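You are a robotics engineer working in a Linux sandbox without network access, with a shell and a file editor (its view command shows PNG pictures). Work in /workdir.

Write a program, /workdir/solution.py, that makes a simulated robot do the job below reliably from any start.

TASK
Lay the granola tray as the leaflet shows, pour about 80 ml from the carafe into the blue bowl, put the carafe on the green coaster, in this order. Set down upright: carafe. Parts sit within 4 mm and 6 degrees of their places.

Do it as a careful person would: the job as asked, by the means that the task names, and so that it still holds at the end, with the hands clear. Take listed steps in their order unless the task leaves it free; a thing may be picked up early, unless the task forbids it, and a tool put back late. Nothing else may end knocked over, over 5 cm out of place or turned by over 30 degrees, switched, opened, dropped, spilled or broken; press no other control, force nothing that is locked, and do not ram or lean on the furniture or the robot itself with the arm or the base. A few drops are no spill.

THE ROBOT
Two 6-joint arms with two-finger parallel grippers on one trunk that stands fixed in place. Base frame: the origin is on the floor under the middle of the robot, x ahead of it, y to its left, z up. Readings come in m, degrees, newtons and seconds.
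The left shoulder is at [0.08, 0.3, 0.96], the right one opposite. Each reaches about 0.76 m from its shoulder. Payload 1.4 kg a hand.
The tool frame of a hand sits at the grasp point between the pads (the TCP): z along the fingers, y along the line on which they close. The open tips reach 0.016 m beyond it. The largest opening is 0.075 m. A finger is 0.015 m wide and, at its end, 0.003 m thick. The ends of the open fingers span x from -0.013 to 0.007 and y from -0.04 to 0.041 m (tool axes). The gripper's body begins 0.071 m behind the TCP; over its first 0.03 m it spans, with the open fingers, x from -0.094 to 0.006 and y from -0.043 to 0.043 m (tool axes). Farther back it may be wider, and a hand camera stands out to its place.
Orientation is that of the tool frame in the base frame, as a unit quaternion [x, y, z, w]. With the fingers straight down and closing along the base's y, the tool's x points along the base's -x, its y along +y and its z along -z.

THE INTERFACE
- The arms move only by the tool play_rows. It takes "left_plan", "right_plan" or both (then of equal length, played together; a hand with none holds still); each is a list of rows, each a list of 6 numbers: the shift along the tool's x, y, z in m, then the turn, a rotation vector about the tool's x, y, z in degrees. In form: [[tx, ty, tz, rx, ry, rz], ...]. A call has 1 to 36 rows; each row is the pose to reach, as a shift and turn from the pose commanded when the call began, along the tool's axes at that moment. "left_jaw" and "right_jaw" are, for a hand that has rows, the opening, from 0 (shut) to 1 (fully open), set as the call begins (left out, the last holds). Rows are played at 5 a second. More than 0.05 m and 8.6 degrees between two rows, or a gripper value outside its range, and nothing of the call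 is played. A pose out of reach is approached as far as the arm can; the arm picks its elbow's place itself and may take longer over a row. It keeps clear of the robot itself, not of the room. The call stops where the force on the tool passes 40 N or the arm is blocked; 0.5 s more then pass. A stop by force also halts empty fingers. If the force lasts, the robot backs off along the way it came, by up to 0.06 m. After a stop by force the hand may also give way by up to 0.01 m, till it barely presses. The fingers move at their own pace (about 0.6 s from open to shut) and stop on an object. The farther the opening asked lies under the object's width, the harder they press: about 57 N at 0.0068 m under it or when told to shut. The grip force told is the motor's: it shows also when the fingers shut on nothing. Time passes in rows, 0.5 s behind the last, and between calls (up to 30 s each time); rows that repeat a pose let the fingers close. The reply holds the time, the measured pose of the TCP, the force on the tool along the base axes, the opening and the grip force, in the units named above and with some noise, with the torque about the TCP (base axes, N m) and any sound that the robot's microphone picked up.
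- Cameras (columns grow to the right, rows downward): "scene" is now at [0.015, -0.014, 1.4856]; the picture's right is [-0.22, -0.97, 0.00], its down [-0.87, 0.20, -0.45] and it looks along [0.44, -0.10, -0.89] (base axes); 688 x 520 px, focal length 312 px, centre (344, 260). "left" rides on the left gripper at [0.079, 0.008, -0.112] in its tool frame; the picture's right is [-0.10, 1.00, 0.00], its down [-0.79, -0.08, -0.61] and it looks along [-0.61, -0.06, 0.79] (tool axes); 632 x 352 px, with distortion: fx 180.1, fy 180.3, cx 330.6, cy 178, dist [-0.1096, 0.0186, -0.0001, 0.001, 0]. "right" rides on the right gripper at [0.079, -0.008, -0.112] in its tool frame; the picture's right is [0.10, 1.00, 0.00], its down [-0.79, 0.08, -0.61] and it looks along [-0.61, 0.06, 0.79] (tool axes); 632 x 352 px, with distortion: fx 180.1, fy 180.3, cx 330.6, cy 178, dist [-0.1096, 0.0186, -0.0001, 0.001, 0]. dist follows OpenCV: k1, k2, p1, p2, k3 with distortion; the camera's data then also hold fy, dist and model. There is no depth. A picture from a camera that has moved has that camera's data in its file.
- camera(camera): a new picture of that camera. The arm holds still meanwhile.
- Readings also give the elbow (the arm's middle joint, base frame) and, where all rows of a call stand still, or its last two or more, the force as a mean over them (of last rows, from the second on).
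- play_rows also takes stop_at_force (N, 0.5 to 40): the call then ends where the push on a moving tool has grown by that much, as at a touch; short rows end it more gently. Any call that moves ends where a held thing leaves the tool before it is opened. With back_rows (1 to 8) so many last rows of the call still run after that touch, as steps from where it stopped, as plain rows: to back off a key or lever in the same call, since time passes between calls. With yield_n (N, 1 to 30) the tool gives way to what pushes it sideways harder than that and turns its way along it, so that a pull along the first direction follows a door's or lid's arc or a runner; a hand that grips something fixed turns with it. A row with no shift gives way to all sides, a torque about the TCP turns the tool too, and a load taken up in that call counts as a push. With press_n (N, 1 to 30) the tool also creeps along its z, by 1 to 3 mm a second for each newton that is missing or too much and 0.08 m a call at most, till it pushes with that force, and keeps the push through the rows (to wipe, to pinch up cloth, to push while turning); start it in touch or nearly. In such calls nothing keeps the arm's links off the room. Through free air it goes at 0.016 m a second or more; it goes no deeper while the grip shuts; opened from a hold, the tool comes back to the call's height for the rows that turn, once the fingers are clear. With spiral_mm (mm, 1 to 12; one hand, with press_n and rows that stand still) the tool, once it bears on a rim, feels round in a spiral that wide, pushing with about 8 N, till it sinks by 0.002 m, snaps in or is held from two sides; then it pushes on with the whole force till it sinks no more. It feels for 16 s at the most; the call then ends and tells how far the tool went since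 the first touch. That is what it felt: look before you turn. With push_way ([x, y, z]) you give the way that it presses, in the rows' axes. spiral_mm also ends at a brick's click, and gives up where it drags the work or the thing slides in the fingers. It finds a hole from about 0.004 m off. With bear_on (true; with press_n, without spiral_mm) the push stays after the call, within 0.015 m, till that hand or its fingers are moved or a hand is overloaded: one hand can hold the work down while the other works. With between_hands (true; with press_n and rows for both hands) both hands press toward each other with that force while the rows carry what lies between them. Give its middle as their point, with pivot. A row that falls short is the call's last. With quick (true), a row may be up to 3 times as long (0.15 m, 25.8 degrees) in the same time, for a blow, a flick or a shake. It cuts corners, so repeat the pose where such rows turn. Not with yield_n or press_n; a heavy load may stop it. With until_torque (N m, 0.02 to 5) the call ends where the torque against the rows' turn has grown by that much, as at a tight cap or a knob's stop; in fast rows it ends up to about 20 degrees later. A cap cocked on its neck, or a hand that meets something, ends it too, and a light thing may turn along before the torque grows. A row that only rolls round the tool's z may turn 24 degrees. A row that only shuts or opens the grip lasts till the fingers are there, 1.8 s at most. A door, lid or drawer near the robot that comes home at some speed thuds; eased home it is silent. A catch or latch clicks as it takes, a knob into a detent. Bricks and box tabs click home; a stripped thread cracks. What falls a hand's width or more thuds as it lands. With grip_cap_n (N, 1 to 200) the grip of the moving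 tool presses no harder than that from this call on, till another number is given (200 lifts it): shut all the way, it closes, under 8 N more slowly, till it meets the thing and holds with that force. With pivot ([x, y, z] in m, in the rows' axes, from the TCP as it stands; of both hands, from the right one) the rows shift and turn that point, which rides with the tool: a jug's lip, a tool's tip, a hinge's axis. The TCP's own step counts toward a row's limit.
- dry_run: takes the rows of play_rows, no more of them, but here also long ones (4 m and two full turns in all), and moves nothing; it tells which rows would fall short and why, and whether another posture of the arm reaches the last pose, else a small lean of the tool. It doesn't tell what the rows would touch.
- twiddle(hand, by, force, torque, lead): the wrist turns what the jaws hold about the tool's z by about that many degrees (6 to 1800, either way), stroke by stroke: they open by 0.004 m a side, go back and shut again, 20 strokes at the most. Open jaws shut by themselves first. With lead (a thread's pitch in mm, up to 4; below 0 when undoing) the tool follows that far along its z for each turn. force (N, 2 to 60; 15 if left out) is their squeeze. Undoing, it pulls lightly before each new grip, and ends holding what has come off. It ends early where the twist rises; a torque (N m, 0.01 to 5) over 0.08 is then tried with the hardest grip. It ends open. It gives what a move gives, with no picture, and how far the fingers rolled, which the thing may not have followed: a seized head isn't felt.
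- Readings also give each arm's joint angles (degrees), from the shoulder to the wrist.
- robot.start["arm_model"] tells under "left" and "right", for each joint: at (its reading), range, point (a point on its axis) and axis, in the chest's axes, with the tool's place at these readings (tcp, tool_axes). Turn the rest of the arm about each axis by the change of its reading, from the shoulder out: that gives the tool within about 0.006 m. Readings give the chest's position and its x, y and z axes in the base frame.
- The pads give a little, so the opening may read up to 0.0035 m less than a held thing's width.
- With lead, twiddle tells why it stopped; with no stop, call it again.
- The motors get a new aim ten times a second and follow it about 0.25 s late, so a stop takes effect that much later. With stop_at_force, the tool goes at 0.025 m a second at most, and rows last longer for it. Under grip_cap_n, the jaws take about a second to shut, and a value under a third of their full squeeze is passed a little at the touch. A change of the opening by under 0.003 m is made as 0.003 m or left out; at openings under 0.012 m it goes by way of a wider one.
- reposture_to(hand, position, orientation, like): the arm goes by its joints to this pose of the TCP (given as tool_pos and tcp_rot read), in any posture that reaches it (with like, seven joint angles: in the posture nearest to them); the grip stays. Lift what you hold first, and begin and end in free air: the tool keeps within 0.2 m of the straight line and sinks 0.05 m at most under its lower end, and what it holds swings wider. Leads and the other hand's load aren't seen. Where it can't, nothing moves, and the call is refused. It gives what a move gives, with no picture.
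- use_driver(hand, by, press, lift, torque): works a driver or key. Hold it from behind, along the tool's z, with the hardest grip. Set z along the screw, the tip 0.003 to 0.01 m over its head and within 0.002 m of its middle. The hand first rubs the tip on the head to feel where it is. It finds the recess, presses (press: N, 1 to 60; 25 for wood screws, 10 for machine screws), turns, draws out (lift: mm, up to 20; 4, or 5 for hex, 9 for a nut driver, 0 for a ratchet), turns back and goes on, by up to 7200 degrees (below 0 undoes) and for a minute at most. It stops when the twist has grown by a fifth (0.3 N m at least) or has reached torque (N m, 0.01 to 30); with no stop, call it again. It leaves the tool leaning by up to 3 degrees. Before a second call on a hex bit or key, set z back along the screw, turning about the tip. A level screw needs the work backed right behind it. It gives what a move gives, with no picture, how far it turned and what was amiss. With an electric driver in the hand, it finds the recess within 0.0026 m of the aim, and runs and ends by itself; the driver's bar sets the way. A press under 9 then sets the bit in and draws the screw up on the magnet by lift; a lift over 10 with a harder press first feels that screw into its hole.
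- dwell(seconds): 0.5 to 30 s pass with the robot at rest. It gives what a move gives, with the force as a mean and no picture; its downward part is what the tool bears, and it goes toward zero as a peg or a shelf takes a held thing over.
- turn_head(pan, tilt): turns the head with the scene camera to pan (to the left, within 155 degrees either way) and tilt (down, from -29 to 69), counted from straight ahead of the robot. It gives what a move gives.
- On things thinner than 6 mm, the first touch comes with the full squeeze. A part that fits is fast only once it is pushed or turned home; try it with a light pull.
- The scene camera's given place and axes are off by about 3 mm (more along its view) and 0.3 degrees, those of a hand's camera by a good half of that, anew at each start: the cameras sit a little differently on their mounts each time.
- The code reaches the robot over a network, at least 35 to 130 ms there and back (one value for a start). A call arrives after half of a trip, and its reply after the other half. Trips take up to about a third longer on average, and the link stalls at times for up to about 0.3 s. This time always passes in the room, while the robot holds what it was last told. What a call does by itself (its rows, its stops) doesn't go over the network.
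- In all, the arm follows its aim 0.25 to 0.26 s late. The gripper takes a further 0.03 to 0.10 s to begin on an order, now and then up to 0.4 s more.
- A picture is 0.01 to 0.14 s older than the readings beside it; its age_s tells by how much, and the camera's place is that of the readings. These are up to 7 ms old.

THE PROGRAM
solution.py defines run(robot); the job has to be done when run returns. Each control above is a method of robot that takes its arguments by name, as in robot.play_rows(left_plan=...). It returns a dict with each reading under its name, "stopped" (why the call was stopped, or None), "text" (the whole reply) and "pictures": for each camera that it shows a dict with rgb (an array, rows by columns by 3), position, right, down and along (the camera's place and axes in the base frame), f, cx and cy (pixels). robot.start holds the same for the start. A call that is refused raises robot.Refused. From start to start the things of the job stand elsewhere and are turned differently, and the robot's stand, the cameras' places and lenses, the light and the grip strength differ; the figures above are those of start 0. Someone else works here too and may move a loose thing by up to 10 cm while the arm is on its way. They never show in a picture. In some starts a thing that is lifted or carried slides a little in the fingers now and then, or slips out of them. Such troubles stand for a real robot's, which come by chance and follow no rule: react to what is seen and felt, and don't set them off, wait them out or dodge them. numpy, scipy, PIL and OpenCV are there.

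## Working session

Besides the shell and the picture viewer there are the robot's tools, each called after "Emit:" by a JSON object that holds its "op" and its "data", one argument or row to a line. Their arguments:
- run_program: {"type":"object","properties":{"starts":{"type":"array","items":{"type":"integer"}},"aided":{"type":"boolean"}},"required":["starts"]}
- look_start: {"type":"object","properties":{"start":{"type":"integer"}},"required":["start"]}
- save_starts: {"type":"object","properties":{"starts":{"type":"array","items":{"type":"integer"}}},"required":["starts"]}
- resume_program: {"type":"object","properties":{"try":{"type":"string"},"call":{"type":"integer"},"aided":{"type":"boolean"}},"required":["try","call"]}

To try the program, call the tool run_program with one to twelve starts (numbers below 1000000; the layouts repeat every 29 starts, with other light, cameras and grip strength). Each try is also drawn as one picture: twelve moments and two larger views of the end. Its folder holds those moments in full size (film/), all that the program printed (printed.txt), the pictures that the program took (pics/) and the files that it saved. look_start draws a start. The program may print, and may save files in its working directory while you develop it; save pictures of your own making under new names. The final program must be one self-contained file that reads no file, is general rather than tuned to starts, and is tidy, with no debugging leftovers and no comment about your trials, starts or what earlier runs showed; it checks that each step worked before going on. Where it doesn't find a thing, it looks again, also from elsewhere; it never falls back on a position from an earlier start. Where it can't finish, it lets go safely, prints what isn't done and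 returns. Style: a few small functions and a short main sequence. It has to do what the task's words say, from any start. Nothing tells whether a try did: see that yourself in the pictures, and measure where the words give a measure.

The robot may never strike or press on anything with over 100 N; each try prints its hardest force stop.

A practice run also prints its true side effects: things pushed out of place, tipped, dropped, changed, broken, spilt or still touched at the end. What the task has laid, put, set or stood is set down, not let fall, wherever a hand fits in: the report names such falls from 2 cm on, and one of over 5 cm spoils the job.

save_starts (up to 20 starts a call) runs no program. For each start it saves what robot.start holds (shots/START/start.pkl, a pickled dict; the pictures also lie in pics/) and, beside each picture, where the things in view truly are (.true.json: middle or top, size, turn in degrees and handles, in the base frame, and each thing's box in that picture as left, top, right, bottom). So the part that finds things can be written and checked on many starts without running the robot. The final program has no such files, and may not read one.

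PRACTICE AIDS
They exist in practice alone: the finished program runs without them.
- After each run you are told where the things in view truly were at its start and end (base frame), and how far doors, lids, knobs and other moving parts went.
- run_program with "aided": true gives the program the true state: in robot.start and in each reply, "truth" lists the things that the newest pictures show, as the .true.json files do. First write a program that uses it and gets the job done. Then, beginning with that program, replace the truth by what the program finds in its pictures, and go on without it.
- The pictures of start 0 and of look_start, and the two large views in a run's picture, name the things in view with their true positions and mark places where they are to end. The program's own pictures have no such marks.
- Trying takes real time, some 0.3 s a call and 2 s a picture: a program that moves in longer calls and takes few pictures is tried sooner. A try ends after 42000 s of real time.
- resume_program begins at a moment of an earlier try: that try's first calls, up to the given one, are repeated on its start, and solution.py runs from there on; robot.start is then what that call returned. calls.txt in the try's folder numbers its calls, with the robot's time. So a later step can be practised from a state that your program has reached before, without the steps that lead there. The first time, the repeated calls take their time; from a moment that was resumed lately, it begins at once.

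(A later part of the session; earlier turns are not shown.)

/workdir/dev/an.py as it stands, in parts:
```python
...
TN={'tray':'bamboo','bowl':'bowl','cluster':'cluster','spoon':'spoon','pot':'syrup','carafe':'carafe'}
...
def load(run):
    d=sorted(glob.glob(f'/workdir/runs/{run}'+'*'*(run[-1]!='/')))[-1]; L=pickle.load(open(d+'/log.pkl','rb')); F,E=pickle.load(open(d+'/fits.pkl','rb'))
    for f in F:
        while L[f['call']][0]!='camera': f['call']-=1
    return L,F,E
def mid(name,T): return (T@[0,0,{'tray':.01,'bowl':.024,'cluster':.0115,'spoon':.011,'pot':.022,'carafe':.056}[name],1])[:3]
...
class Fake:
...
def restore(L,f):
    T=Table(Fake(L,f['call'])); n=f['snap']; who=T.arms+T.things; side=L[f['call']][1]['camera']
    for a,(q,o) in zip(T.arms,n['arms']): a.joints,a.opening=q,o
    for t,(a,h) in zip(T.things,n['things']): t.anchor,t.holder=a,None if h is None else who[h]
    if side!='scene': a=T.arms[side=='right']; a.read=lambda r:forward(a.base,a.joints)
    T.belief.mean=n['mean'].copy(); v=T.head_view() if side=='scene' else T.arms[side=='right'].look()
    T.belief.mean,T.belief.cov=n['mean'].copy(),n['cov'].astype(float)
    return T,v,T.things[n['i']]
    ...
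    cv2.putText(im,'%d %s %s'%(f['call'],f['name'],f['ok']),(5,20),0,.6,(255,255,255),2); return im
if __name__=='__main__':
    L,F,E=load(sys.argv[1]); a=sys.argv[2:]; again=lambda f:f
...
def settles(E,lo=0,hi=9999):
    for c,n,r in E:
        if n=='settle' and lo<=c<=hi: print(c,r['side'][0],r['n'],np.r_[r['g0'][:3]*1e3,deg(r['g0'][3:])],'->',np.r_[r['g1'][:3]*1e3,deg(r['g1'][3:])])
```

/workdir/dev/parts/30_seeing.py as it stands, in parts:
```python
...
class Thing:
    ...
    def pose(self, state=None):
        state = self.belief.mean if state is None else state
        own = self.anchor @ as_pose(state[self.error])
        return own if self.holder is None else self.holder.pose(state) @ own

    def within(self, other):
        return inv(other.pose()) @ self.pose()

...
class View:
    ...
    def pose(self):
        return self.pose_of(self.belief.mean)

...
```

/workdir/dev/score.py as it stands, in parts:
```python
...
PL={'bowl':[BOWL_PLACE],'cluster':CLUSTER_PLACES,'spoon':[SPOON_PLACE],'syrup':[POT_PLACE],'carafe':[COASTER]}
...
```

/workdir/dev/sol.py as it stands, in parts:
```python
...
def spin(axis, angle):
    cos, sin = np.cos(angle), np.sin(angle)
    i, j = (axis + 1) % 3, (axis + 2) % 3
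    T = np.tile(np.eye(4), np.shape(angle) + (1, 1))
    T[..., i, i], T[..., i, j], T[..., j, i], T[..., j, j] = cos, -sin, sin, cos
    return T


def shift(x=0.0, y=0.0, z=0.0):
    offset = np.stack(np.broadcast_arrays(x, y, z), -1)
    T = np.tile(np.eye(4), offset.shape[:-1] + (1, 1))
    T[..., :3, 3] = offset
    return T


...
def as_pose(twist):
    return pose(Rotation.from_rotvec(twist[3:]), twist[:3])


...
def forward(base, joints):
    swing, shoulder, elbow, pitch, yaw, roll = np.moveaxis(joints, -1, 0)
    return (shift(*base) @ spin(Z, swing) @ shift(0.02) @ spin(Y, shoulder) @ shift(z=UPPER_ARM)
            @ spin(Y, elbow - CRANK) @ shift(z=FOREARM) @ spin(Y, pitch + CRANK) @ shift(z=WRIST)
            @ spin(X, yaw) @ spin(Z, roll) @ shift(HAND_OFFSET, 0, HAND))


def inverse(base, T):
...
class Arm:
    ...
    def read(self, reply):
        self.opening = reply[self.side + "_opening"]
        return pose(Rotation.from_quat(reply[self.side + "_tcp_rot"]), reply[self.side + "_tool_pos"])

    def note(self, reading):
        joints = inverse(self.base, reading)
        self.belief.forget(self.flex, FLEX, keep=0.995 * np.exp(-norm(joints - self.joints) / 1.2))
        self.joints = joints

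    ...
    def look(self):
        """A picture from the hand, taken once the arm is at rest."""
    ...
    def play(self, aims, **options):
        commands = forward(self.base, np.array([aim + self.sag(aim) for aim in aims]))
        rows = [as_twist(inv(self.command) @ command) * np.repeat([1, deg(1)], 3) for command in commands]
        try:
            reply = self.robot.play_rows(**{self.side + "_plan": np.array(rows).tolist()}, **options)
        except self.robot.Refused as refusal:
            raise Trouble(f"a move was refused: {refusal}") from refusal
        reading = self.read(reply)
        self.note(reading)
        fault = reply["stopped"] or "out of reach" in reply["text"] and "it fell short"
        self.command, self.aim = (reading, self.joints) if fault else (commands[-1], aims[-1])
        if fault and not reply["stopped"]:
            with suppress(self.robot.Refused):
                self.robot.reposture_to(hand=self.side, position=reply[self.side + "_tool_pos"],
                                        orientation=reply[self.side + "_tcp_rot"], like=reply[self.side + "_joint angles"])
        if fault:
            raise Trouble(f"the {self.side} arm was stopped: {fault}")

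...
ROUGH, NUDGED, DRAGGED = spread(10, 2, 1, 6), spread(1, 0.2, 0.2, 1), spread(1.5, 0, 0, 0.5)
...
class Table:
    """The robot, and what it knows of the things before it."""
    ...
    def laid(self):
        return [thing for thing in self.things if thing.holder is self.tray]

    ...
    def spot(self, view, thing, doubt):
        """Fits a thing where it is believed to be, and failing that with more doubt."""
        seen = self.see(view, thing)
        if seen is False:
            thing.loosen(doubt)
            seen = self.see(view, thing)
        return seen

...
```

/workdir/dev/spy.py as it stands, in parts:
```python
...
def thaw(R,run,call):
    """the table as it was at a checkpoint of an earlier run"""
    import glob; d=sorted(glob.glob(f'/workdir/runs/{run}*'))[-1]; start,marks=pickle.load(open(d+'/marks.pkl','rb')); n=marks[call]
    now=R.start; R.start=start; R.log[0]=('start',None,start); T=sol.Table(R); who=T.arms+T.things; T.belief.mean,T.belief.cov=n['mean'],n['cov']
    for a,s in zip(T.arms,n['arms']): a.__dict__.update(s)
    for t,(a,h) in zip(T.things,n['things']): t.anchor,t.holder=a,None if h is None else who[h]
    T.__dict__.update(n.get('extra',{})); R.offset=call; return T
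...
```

```bash
cd /workdir/dev; python an.py 023_start1 pot,tray 340 465 | cut -c1-1100; python an.py 023_start1 full 394:pot 396:pot 394:tray 396:tray
```

```text
341 tray 124/152  
== survey ['pot'] | 345 tray 161/192  | 345 pot 28/48  [-2.3 -1.2 -0.5] 
== pick ['right', 'pot'] | 348 tray - FAIL | 348 pot 46/83  [-2.2 -0.9 -0.5] | 356 tray - FAIL | 356 pot 55/95  [-2.4 -1.  -0.4] | 363 pot 70/109  [-2.5 -0.9 -0.3] | 365 pot 49/79  [-3.  -1.2 -0.1] | 368 pot* 55/80  [-1.4 -0.9 -0.5] 
== set_down ['right', 'pot'] | 371 pot* 59/78  [ 0.8 -1.8  2.2] t1/2 | 371 tray 160/252  | 373 tray 154/252  | 373 pot* 58/79  [-0.2  0.4  2.1] t1/3 | 382 tray 166/244  | 382 pot* 60/79  [0.  0.3 2.1] t0/2 | 390 tray 162/246  | 390 pot* 59/80  [-0.3  0.6  2.8] t0/2 
== release ['right', 'pot', 'tray'] 
== look_over ['right'] | 400 tray 122/186  | 400 pot 23/81 FAIL [7.4 2.8 8.2] | 400 pot 20/82 FAIL [7.4 2.8 8.2] | 402 tray 102/145  | 402 pot 24/85 FAIL [7.4 2.8 8.2] | 402 pot 74/88  [-2.6  2.8  6.9] t1/0 
== survey ['pot'] | 405 tray 151/192  
== pick ['right', 'pot'] | 408 tray 132/188  | 408 pot 11/81 FAIL [-3.9  2.9  6.8] t1/0 | 408 pot 61/82  [-0.2 -0.9  4.6] | 416 tray 161/211  | 416 pot 61/95  [-0.1 -0.6  3.9] | 429 pot 55/93  [-0.1 -0.1  3.3] | 434 pot 46/91  [-3.  -0.1  3.4] t4/0 | 437 pot* 64/84  [ 3.  -0.9  6.5] t1/1 
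== set_down ['right', 'pot'] | 439 pot* 56/82  [0.7 1.4 5.4] t2/0 | 439 tray 154/248  | 441 tray 154/248  | 441 pot* 63/83  [-2.1  2.   2.3] | 448 tray 157/240  | 448 pot* 60/82  [-1.7  1.8  2.3] t1/2 | 454 tray 161/245  | 454 pot* 53/81  [-2.4  1.5  2.4] 
== release ['right', 'pot', 'tray'] 
== look_over ['right'] | 464 tray 123/188  | 464 pot 36/83  [2.8 2.6 3.3] t0/14
```

View /workdir/dev/a.png

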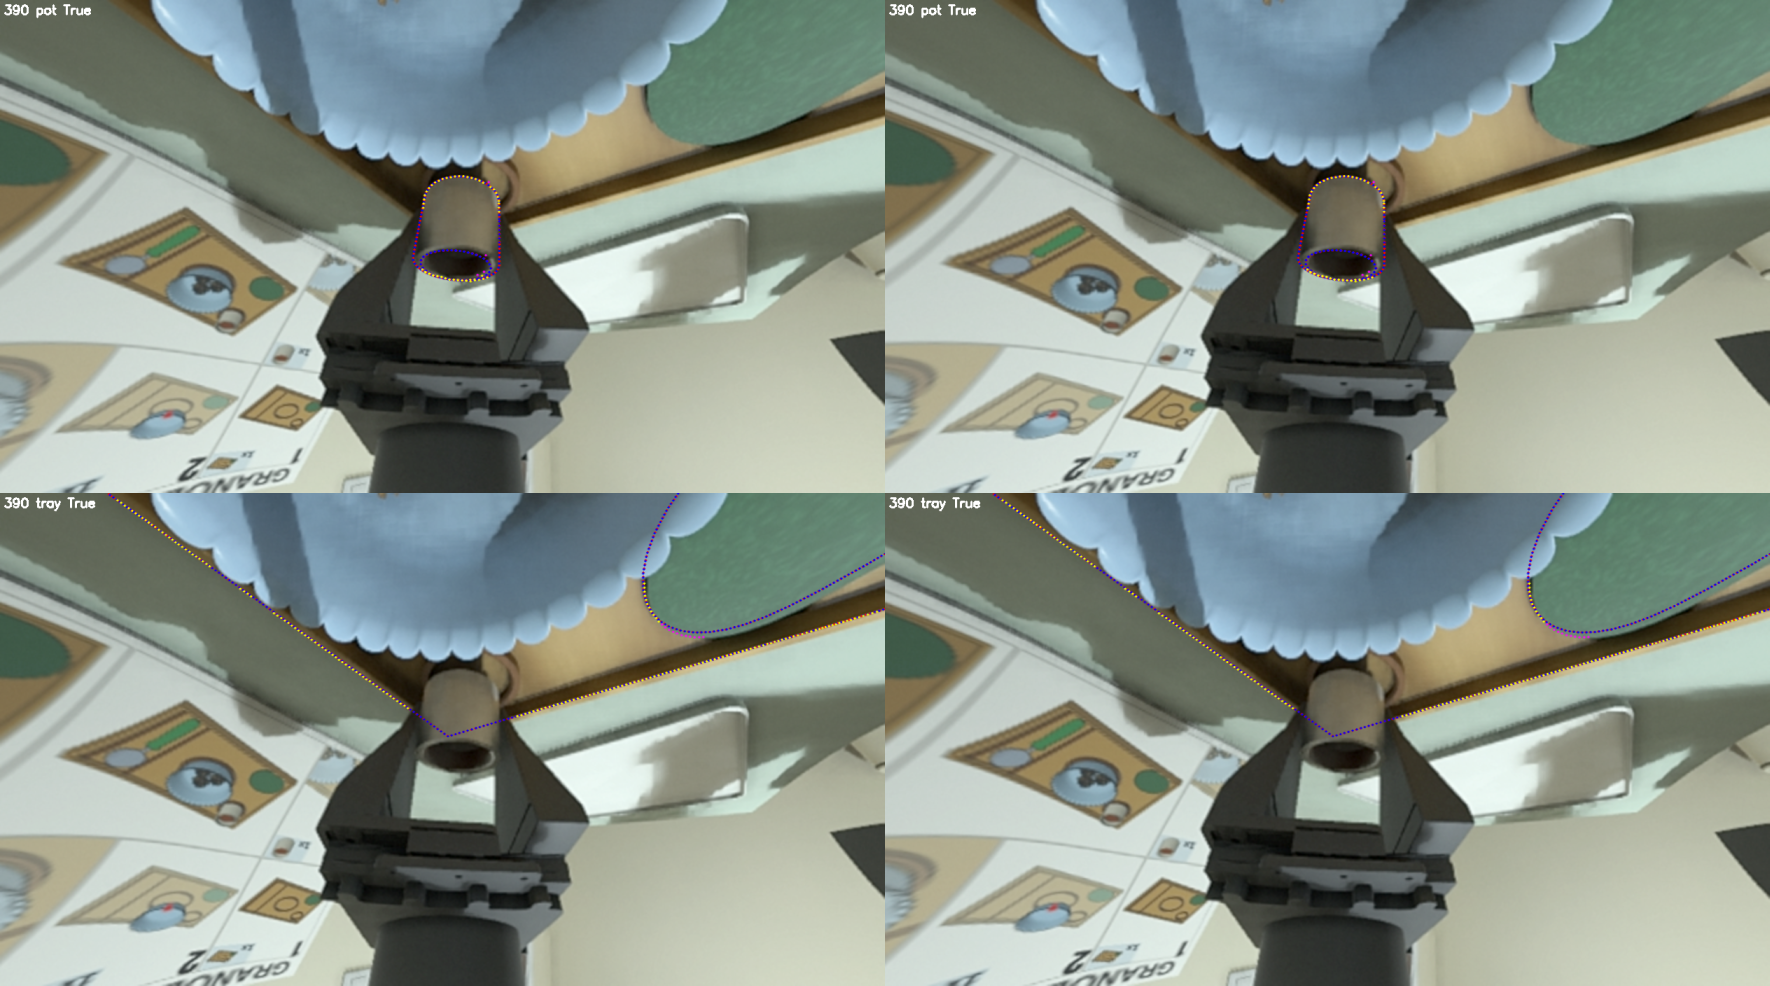

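```bash
cd /workdir/dev; python - <<'E'
from an import *
L,F,E=load('023_start1'); settles(E,368,460)
T=Table(Fake(L,0)); a=T.arms[1]
for i in range(369,396):
    n,k,r=L[i]
    if n=='play_rows': print(i,len(k['right_plan']),np.array(k['right_plan'][-1])*[1e3,1e3,1e3,1,1,1],np.array(r['right_tool_pos'])*1e3,deg(inverse(a.base,a.read(r))),r['right_ft_force'])
print([ (c,r[3].round(3)) for c,n,r in E if n=='pick' and r[1]=='pot'][:0]); 
for c,n,r in E:
    if n=='pick' and r[1]=='pot': print(c,deg(np.arccos(-r[2][2,2])))
E
```

```text
380 r 7 [-2.9  5.6  5.9  0.7 -0.3  0.3] -> [-1.4  1.9 -4.   0.5 -1.4  1.9]
388 r 6 [-6.2 -3.6 -3.1 -0.1  0.4 -0.2] -> [-1.2  2.1 -0.4  1.2 -2.   2. ]
394 r 4 [ -6.8  -5.  -10.3  -0.4   0.3  -0.2] -> [-5.5 -4.1 -8.7  0.4 -1.   0.9]
415 r 5 [-8.3 -1.4 -2.2  0.3  0.9  0.4] -> [-3.7 -0.3 -1.2  0.4 -1.2  0.2]
428 r 10 [-7.7  0.8 -2.7  0.5  0.2  0.2] -> [-4.2 -0.1 -5.3  0.9 -0.5 -0.4]
432 r 3 [-5.   0.2 -6.7  0.8 -0.5 -0.4] -> [-7.3 -2.2 -7.6  1.4 -0.7 -1.8]
446 r 5 [-7.   1.2  4.7  1.  -0.1 -0.2] -> [-4.3 -0.5 -3.   0.7 -1.1  0.5]
452 r 4 [-8.8 -3.4 -9.4 -0.8  1.2  0.2] -> [-3.3  0.5 -0.   0.6 -1.   1.4]
458 r 4 [-8.  -2.8 -9.9 -0.3  0.7  0.1] -> [-7.9 -2.2 -7.8  0.9 -0.8  1.5]
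369 36 [ 414.5  129.6 -177.6  -47.5   -0.2 -103. ] [466.9 -12.  810. ] [35.9 43.9 84.4 25.7  2.4  2. ] [-3.7, -3.4, -0.2]
370 13 [  4.8  85.9  -2.4  -7.7   1.1 -16.3] [418.9  57.2 809.3] [45.1 46.2 80.2 28.4 -1.  -6.5] [-3.7, -3.6, -0.6]
372 5 [ 8.6 -1.  11.3  1.2  1.2  1.1] [416.3  54.3 795.8] [45.1 47.9 80.2 28.3 -0.9 -6.3] [-2.4, -4.1, -0.3]
374 3 [-16.    1.9 -16.7   0.1  -2.4   0.2] [414.9  56.8 797.1] [45.4 47.8 80.1 28.3 -0.9 -6.1] [-1.7, -2.0, -2.2]
375 3 [-4.  -0.3 -3.8  0.  -0.5  0.2] [417.7  60.1 801.1] [45.4 47.8 79.1 28.6 -0.9 -6. ] [-0.5, -2.1, -1.6]
376 3 [10.3  0.   4.  -1.4  2.3 -0.2] [413.6  55.7 799.9] [45.3 47.8 79.1 30.1 -1.1 -6. ] [-2.4, -1.8, -1.9]
377 3 [-5.2  0.3  3.8  0.6 -1.1 -0.7] [415.4  58.4 802.2] [45.4 47.8 78.7 29.9 -1.  -6.1] [-2.1, -2.7, -1.2]
378 3 [ 1.9 -2.4  0.3  0.5  0.5  3. ] [417.1  60.1 804.4] [45.3 47.8 78.1 30.  -0.9 -4.3] [-2.8, -3.6, -1.5]
379 3 [ 6.4  1.5 -1.7  0.   1.8 -0.9] [413.6  57.6 804.6] [45.4 47.8 77.9 31.4 -0.9 -4.4] [-2.7, -3.4, -1.0]
380 3 [-6.7 -1.4  0.3 -0.6 -1.4 -0.1] [415.1  58.1 805.7] [45.3 47.9 77.5 31.6 -1.  -4.4] [-3.0, -3.1, -0.6]
381 7 [20.8 -1.7 28.2  0.8  0.7 -3. ] [420.2  61.9 787.8] [45.4 49.4 79.6 26.  -0.9 -6.4] [-0.3, 0.1, 0.4]
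383 3 [ 3.7 -0.2 -8.   0.   2.1  3.3] [413.7  55.3 785.6] [45.3 49.4 79.6 28.2 -0.8 -5.1] [-1.9, -2.0, -0.1]
384 3 [-12.4  -0.2  -1.8  -0.7  -2.4  -0.6] [414.4  55.5 785.7] [45.2 49.5 79.5 28.2 -1.  -5.1] [-2.8, -3.0, -1.0]
385 3 [-5.9  0.3 -0.8  0.4 -1.  -0.6] [416.7  59.5 788.6] [45.3 49.5 79.  27.9 -0.9 -5.1] [-2.3, -2.2, -0.2]
386 3 [10.6 -1.   8.5  0.2  2.   1.6] [417.6  58.8 783.7] [45.1 50.3 78.5 28.  -1.  -4.6] [-4.8, -3.6, -0.2]
387 3 [ 2.4  1.7 -5.2 -0.1  1.2 -0.8] [414.7  57.4 784.8] [45.3 50.3 78.  29.4 -0.8 -4.6] [-3.5, -3.7, -0.6]
388 3 [-7.9 -2.1 -2.   0.3 -1.4  1.5] [415.9  57.1 785. ] [45.2 50.4 77.8 29.4 -0.9 -4.3] [-3.4, -2.4, -0.3]
389 6 [-3.3 -0.6 -0.8  0.2 -3.4 -4.4] [421.8  63.1 786.3] [45.3 49.8 79.3 25.7 -0.9 -6.4] [2.6, 3.2, 2.9]
391 3 [30.5  2.9 14.7 -0.5  6.7  2.8] [421.5  61.4 784.6] [45.2 49.9 79.6 25.6 -0.8 -5.5] [-3.4, -3.0, 3.4]
392 3 [ 1.7  1.8  3.7 -0.1  0.7 -0.8] [420.5  62.4 784.5] [45.3 50.2 78.9 26.3 -0.8 -5.5] [-3.6, -3.6, 5.8]
393 3 [ 1.7 -1.5  2.3  0.1  0.6  1.3] [421.7  61.5 784.2] [45.2 50.7 77.8 27.5 -0.7 -5.1] [-3.6, -4.1, 6.4]
394 3 [-0.9  1.8  1.  -0.1  0.3 -0.9] [420.8  62.7 784.5] [45.3 50.9 77.3 28.  -0.8 -5.2] [-3.1, -3.7, 6.8]
395 2 [ 2.9  0.2  1.7 -0.   0.5  0. ] [421.1  62.4 784.3] [45.3 51.  77.1 28.2 -0.8 -5.1] [-3.2, -5.4, 6.7]Traceback (most recent call last):
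  File "<stdin>", line 7, in <module>
IndexError: list index out of range
```

```bash
cd /workdir/dev; cat > lagstat.py <<'E'
"""per call: command joints (with sag), readings; saved compactly"""
from an import *
def trace(L):
    T=Table(Fake(L,0)); out={'left':[], 'right':[]}; cmd={a.side:a.command for a in T.arms}
    for i,(n,k,r) in enumerate(L):
        if n!='play_rows': continue
        for a in T.arms:
            if a.side+'_plan' in k:
                rows=np.array(k[a.side+'_plan'])*np.repeat([1,rad(1)],3); C=np.array([cmd[a.side]@as_pose(x) for x in rows]); q=inverse(a.base,a.read(r))
                cmd[a.side]=a.read(r) if r['stopped'] or 'out of reach' in r['text'] else C[-1]
                out[a.side].append((i,inverse(a.base,C),q,r[a.side+'_opening'],r[a.side+'_ft_force']))
    return out,[a.base for a in T.arms]
if __name__=='__main__':
  for run in sys.argv[1:]:
    for d in sorted(glob.glob(f'/workdir/runs/{run}*')):
        L,F,E=load(d.split('/')[-1]+'/'); out,bases=trace(L); pickle.dump((out,bases,[(c,n,r) for c,n,r in E if n in('settle','pick','release','set_down')]),open(d+'/trace.pkl','wb'))
        for s,tr in out.items():
            dq=deg(np.diff([t[2] for t in tr],axis=0)); lag=deg(np.array([t[1][-1]-t[2] for t in tr[1:]])); empty=np.array([t[3]>.03 and not .042<t[3]<.054 for t in tr[1:]])
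            print(d.split('/')[-1],s[0],' '.join('%+.2f/%+.2f~%.2f'%(np.median(lag[(dq[:,j]>.3)&empty,j]),np.median(lag[(dq[:,j]<-.3)&empty,j]),1.48*np.median(abs(lag[(dq[:,j]>.3)&empty,j]-np.median(lag[(dq[:,j]>.3)&empty,j])))) for j in range(6)))
E
python lagstat.py 023 022
```

```text
023_start0 l +0.44/-0.52~0.09 +1.47/-1.94~0.28 +0.76/-1.03~0.27 +0.71/-0.91~0.15 +0.77/-0.72~0.10 +0.83/-0.80~0.15
023_start0 r +0.41/-0.44~0.06 +1.46/-1.67~0.43 +0.73/-1.33~0.68 +1.00/-1.19~0.32 +0.60/-0.74~0.20 +0.62/-0.62~0.13
023_start1 l +0.41/-0.39~0.11 +1.38/-1.83~0.36 +0.72/-0.87~0.71 +0.50/-0.75~0.32 +0.81/-0.63~0.12 +0.86/-0.83~0.15
023_start1 r +0.81/-0.69~0.14 +0.56/-2.02~0.32 +2.44/+1.20~2.03 -0.10/-1.62~0.74 +0.36/-1.24~0.40 +0.93/-0.48~0.69
023_start2 l +0.38/-0.46~0.11 +1.11/-1.62~0.13 -0.97/-0.84~0.64 +0.61/-1.11~0.39 +0.87/-0.78~0.37 +0.69/-0.58~0.16
023_start2 r +0.35/-0.41~0.11 +1.37/-1.80~0.28 +0.63/-0.86~0.62 +0.66/-0.97~0.20 +0.62/-0.78~0.24 +0.58/-0.68~0.14
023_start5 l +0.44/-0.45~0.12 +1.17/-1.86~0.39 +0.50/-0.76~1.45 +0.78/-1.10~0.39 +0.80/-0.64~0.17 +0.91/-0.68~0.19
023_start5 r +0.41/-0.62~0.07 +1.36/-2.03~0.31 +0.54/-0.96~0.63 +0.87/-1.09~0.36 +0.81/-0.81~0.14 +0.71/-0.71~0.22
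022_start1 l +0.45/-0.51~0.05 +0.82/+0.79~0.04 -0.76/-0.98~0.04 +0.43/-0.77~0.19 +0.66/-0.74~0.07 -0.91/+0.88~0.14Traceback (most recent call last):
  File "/workdir/dev/lagstat.py", line 19, in <module>
    print(d.split('/')[-1],s[0],' '.join('%+.2f/%+.2f~%.2f'%(np.median(lag[(dq[:,j]>.3)&empty,j]),np.median(lag[(dq[:,j]<-.3)&empty,j]),1.48*np.median(abs(lag[(dq[:,j]>.3)&empty,j]-np.median(lag[(dq[:,j]>.3)&empty,j])))) for j in range(6)))
                                ~~~~~~~~^^^^^^^^^^^^^^^^^^^^^^^^^^^^^^^^^^^^^^^^^^^^^^^^^^^^^^^^^^^^^^^^^^^^^^^^^^^^^^^^^^^^^^^^^^^^^^^^^^^^^^^^^^^^^^^^^^^^^^^^^^^^^^^^^^^^^^^^^^^^^^^^^^^^^^^^^^^^^^^^^^^^^^^^^^^^^^^^^^^^^^^^^^^^^^^^^^^^^^^
  File "/workdir/dev/lagstat.py", line 19, in <genexpr>
    print(d.split('/')[-1],s[0],' '.join('%+.2f/%+.2f~%.2f'%(np.median(lag[(dq[:,j]>.3)&empty,j]),np.median(lag[(dq[:,j]<-.3)&empty,j]),1.48*np.median(abs(lag[(dq[:,j]>.3)&empty,j]-np.median(lag[(dq[:,j]>.3)&empty,j])))) for j in range(6)))
                                                                           ~~~~~~~~~~~~^~~~~~
TypeError: ufunc 'bitwise_and' not supported for the input types, and the inputs could not be safely coerced to any supported types according to the casting rule ''safe''
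```

```bash
cd /workdir/dev; python - <<'E'
from an import *
for run,side,c in (('023_start1','right',291),('023_start1','left',291),('023_start2','left',484)):
    out,b,E=pickle.load(open(f'/workdir/runs/{run}/trace.pkl','rb')); tr=out[side]
    for name,sel in (('before',lambda i:i<c),('after',lambda i:c<i<c+300)):
        dq=deg(np.diff([t[2] for t in tr],axis=0)); lag=deg(np.array([t[1][-1]-t[2] for t in tr[1:]])); ok=np.array([sel(t[0]) for t in tr[1:]])
        print(run,side,name,' '.join('%+.2f/%+.2f'%(np.median(lag[(dq[:,j]>.3)&ok,j]),np.median(lag[(dq[:,j]<-.3)&ok,j])) for j in range(6)))
L,F,E=load('023_start2')
for i in range(478,488): print(i,L[i][0],{k:(len(v) if isinstance(v,list) else v) for k,v in L[i][1].items()},L[i][2].get('left_opening'),L[i][2].get('left_tool_pos'),[ (t['centre'],t['tilt']) for t in L[i][2].get('truth') or [] if t['name']=='carafe'])
print(L[484][2]['text'][:400])
L,F,E=load('023_start1')
for i in range(286,295): print(i,L[i][0],{k:(len(v) if isinstance(v,list) else v) for k,v in L[i][1].items()},L[i][2].get('left_opening'),L[i][2].get('left_tool_pos'),[ (t['centre'],t['tilt']) for t in L[i][2].get('truth') or [] if 'spoon' in t['name']])
E
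```

```text
023_start1 right before +0.35/-0.42 +1.26/-1.82 +0.72/-0.84 +0.51/-0.68 +0.65/-0.77 +0.72/-0.82
023_start1 right after +0.87/-0.79 +0.54/-2.90 +3.03/+1.33 -0.19/-1.75 +0.08/-1.28 +1.38/-0.48
023_start1 left before +0.41/-0.38 +1.34/-1.94 +0.77/-0.77 +0.40/-0.92 +0.82/-0.66 +0.93/-0.83
023_start1 left after +0.54/-0.38 +1.35/-1.79 +0.34/-1.02 +0.75/-0.55 +0.58/-0.78 +0.90/-0.90
023_start2 left before +0.35/-0.48 +1.10/-2.02 +0.79/-0.99 +0.35/-1.10 +0.87/-0.62 +0.73/-0.59
023_start2 left after +0.36/-0.43 +1.08/-1.62 +0.47/-0.99 -0.31/-1.34 +0.97/-0.76 +0.66/-0.61
478 play_rows {'left_plan': 3} 0.075 [0.4092, 0.0002, 0.8236] [([0.412, 0.007, 0.808], 0)]
479 play_rows {'left_plan': 3} 0.075 [0.4097, -0.0003, 0.8246] [([0.412, 0.007, 0.808], 0)]
480 camera {'camera': 'left'} None None [([0.412, 0.007, 0.808], 0)]
481 play_rows {'left_plan': 3, 'left_jaw': 0.0, 'grip_cap_n': 45} 0.0504 [0.4095, -0.0007, 0.8247] [([0.413, 0.007, 0.808], 0)]
482 camera {'camera': 'left'} None None [([0.413, 0.007, 0.808], 0)]
483 play_rows {'left_plan': 2} 0.0504 [0.412, -0.0019, 0.8276] [([0.415, 0.006, 0.81], 1)]
484 play_rows {'left_plan': 7} 0.0413 [0.4202, -0.0064, 0.8662] [([0.424, 0.003, 0.809], 1)]
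485 play_rows {'left_plan': 2} 0.0412 [0.4203, -0.0061, 0.8652] [([0.424, 0.003, 0.809], 1)]
486 play_rows {'left_plan': 3, 'left_jaw': 1.0} 0.075 [0.4204, -0.006, 0.8652] [([0.425, 0.003, 0.808], 0)]
487 play_rows {'left_plan': 12} 0.075 [0.4147, 0.0273, 0.9287] [([0.425, 0.003, 0.808], 0)]
time_s: 751.6
left_tool_pos: [0.4202, -0.0064, 0.8662]
left_tcp_rot: [0.584, 0.605, -0.314, 0.439]
left_ft_force: [0.0, -0.3, -0.1]
left_mean force: [-0.91, -0.41, -0.45]
left_torque: [0.0, 0.01, 0.05]
left_opening: 0.0413
left_grip_force: 42.4
left_joint angles: [28.2, 26.1, 0.0, 122.6, -22.5, 44.7, -35.9]
left_elbow: [0.18, 0.2359, 1.197]
right_tool_pos: [0.1582, -0.5728, 1.0177]
right_tcp_rot: 
286 play_rows {'left_plan': 3, 'left_jaw': 0.0, 'grip_cap_n': 25} 0.0207 [0.3177, 0.0399, 0.7697] [([0.295, -0.002, 0.76], 8)]
287 camera {'camera': 'left'} None None [([0.295, -0.002, 0.76], 8)]
288 play_rows {'left_plan': 2} 0.0207 [0.3185, 0.039, 0.7697] [([0.296, -0.003, 0.76], 7)]
289 play_rows {'left_plan': 7} 0.0207 [0.3171, 0.04, 0.794] [([0.295, -0.002, 0.783], 8)]
290 camera {'camera': 'left'} None None [([0.295, -0.002, 0.783], 8)]
291 play_rows {'left_plan': 36} 0.0 [0.3146, 0.0368, 0.8299] [([0.3, 0.006, 0.759], 5)]
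292 play_rows {'left_plan': 2} 0.0 [0.3148, 0.0368, 0.8303] [([0.3, 0.006, 0.759], 5)]
293 play_rows {'left_plan': 3, 'left_jaw': 0.44000000000000006} 0.033 [0.315, 0.037, 0.8303] [([0.3, 0.006, 0.759], 5)]
294 play_rows {'left_plan': 13} 0.033 [0.3125, 0.0399, 0.9135] [([0.3, 0.006, 0.759], 5)]
```

```bash
cd /workdir/dev; cat > lo.py <<'E'
"""belief errors (tray frame, mm) after each look_over, and how the truth lies"""
from an import *
from score import PL
def tray_true(L,c):
    t=[t for k in range(c+1) for t in L[k][2].get('truth') or [] if 'bamboo' in t['name']][-1]; return shift(*t['centre'][:2],.74)@spin(Z,rad(t['yaw']))
def errs(L,T,c):
    out=[]; T0=tray_true(L,c); tr=L[c][2]['truth']
    for th in T.laid():
        n=th.kind.name; b=mid(n,th.within(T.tray)); ts=[(inv(T0)@[*t['centre'],1])[:3] for t in tr if TN[n] in t['name'] and 'centre' in t]
        if ts:
            t=min(ts,key=lambda t:norm(t-b))
            if norm(t-b)<.012: out.append((n,(b-t)*1e3))
    return out
def replay(L,F,c):
    """redo a look_over from its first snapshot"""
    fs=[f for f in F if f['call']>c]; calls=sorted({f['call'] for f in fs})[:2]; T=None
    for k in calls:
        f=[f for f in fs if f['call']==k][0]; side=L[k][1]['camera']
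        if side=='scene': break
        if T is None: T,v,_=restore(L,f)
        else:
            a=T.arms[side=='right']; T.robot.r=L[k][2]; q=f['snap']['arms'][side=='right'][0]; a.note(forward(a.base,q)); v=a.look()
        T.spot(v,T.tray,4*DRAGGED)
        for th in T.laid():
            if th.kind.name in [g['name'] for g in fs if g['call']==k]: T.spot(v,th,3*NUDGED)
        last=k
    return T,last,v
if __name__=='__main__':
  A={}
  for run in sys.argv[1:]:
    for d in sorted(glob.glob(f'/workdir/runs/{run}*')):
        L,F,E=load(d.split('/')[-1]+'/'); out=[]
        for c,n,r in [e for e in E if e[1]=='look_over'][:9]:
            T,k,v=replay(L,F,c); e=errs(L,T,k); eye=(inv(T.tray.pose())@v.pose())[:2,3]
            out.append('%d%s '%(k,r[0][0])+' '.join('%s%+.1f%+.1f'%(n[0],*x[:2]) for n,x in e if n in('bowl','cluster')))
            for n,x in e: A.setdefault(n,[]).append(x)
        print(d.split('/')[-1],' | '.join(out))
  for n,x in A.items(): print(n,len(x),np.mean(x,0),np.std(x,0))
E
python lo.py 023; python an.py 023_start2 full 215:tray 215:bowl 215:cluster 213:tray
```

```text
023_start0 52l b+0.3+0.0 | 103l b+0.5+0.0 c-0.5+0.0 | 156r b-1.2-0.4 c-2.0+0.5 | 201l b-1.1-0.9 c+0.4-1.0 c-1.2-0.2 | 241r b-0.9+0.2 c-0.3+0.2 c-2.0+0.8 | 284l b-0.8-0.9 c-0.1-1.8 c-0.3-1.0 c-1.8+0.0 | 324r b-0.5-1.9 c-0.2-2.0 c-0.1-1.8 c-1.2-1.2 | 366r b-0.9-2.4 c-1.2-1.8 c-0.2-3.0 c-2.0-2.1 | 405r b-0.2-2.9 c-1.0-1.8 c+0.4-2.5 c-2.0-2.5
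023_start1 53l b+1.0-1.5 | 92l b+0.3-1.5 | 136l b-1.6-0.4 c-1.7+0.3 | 177l b-2.6+0.1 c-2.4-0.7 c-2.0-0.7 | 220l b-2.2+1.5 c-2.0+3.4 c-3.8+0.2 c-0.7+2.2 | 266r b-1.2+0.6 c-0.9+1.4 c-1.6+0.9 c-0.6+2.2 | 341l b-1.5+0.6 c-1.9+1.6 c-2.0+0.1 c-1.1+2.3 | 402r b-3.1+0.6 c-2.0+1.9 c-1.6-0.3 c-0.2+2.5 | 466r b-3.2-1.2 c-2.0+1.9 c-1.6-1.3 c-1.1+1.6
023_start2 49l b+0.2+0.3 | 97r b-0.3+0.6 c-1.9+2.4 | 145l b-1.0+0.5 c-0.9-0.3 c-2.7+2.4 | 179r b-0.4+0.6 c-1.6+0.9 c-1.5+2.2 | 221r b-1.2+0.6 c-1.8+1.1 c-1.8+1.2 c-1.8+2.9 | 266r b-1.4+0.7 c-1.5+1.5 c-1.4+1.1 c-1.5+2.7 | 302r b-1.0+0.2 c-1.5+0.8 c-1.4+0.4 c-3.2+1.4 | 346r b-0.7-0.3 c-1.0-0.5 c-1.0+0.3 c-2.9+0.2 | 414r b-0.4-0.3 c-1.0-0.5 c-0.9+0.2 c-2.8+0.2
023_start5 52l b-0.7-0.0 | 99l b-0.8-0.9 c-0.8-0.3 | 147r b-1.3+1.0 c-0.6+1.7 | 192l b-1.5+1.5 c-0.2+0.0 c-0.2+1.6 | 239r b-1.3+1.5 c-0.6+1.3 c-0.5+2.4 | 282r b-1.2+1.8 c-1.2+0.7 c-0.4+1.4 c-0.3+2.9 | 324r b-1.2+1.6 c-0.6+0.8 c+0.0+1.2 c-0.1+2.6 | 369r b+0.2+1.0 c-0.6+0.7 c+0.4+1.2 c+0.2+2.9 | 405l b+0.6-0.2 c-0.7+0.6 c+0.3+0.1 c+0.2+1.8
bowl 36 [-0.9 -0.   0.7] [0.9 1.1 0.7]
cluster 74 [-1.1  0.6  0.6] [0.9 1.5 0.7]
spoon 11 [-0.3  0.1  1.9] [0.9 1.1 0.6]
pot 6 [-1.7 -0.4  2.1] [1.7 1.3 2.2]
carafe 1 [-0.1  0.   0.4] [0. 0. 0.]
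```

View /workdir/dev/a.png

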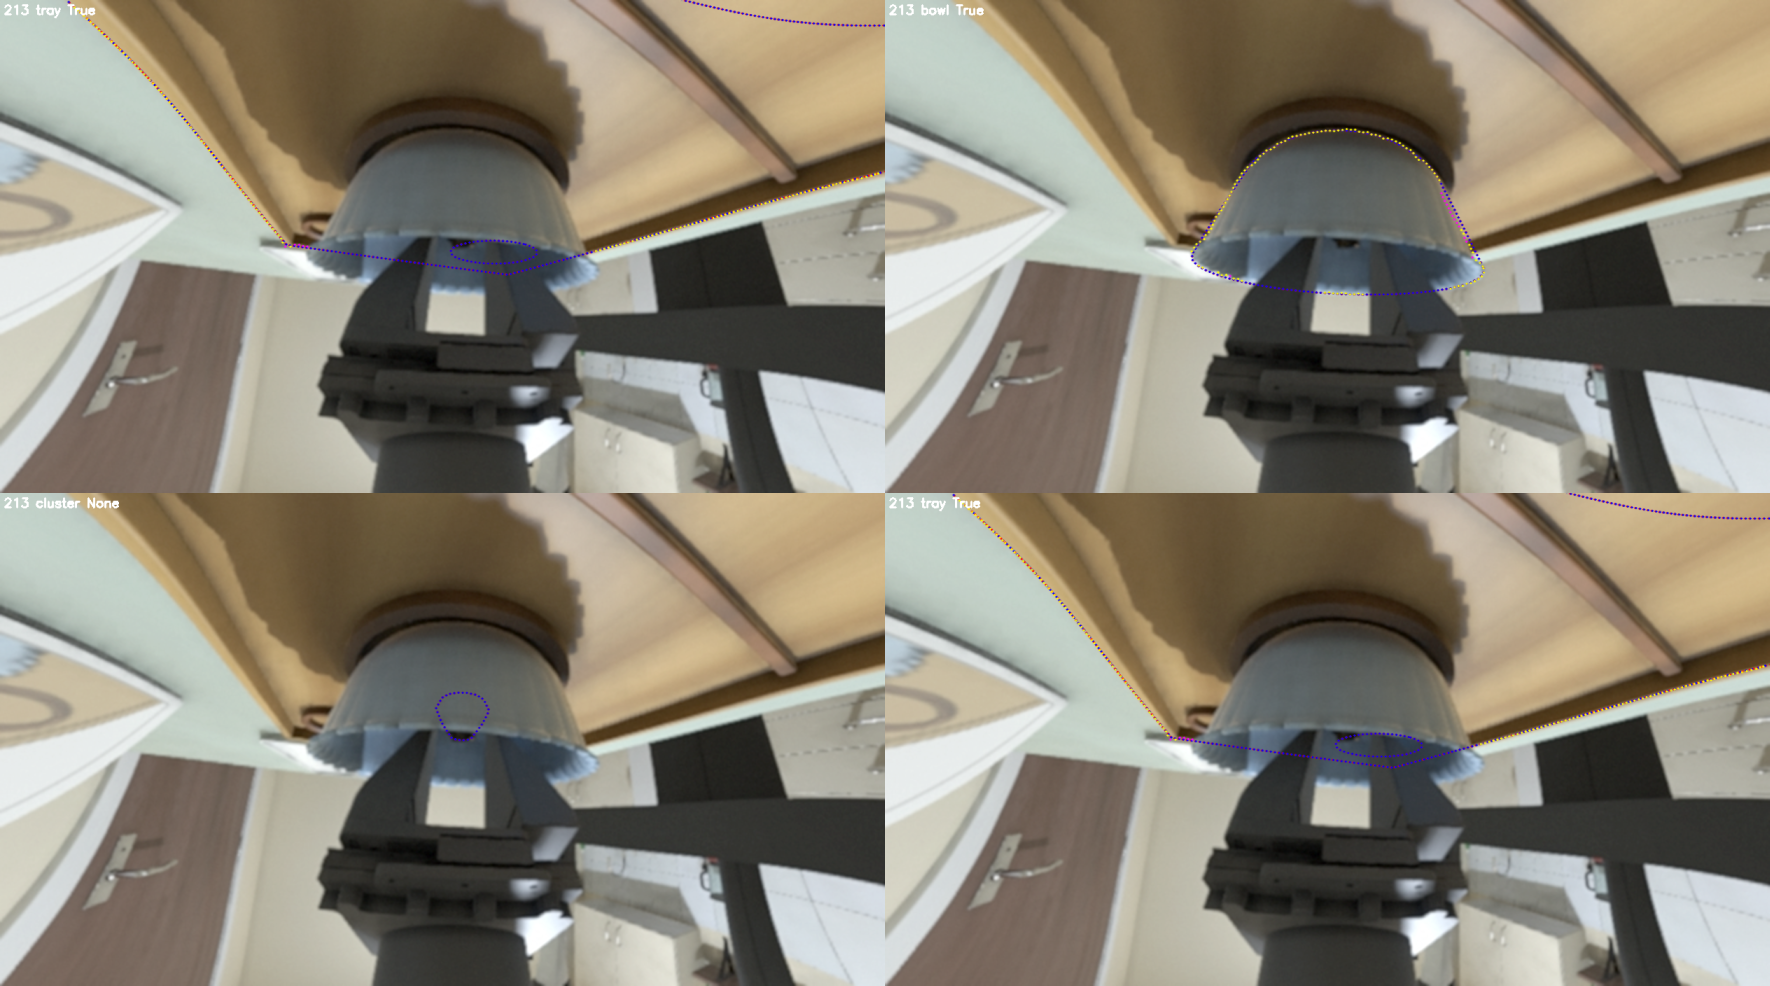

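```bash
cd /workdir/dev; python an.py 023_start0 full 403:tray 405:tray 282:tray 284:tray
```

```text
(no output)
```

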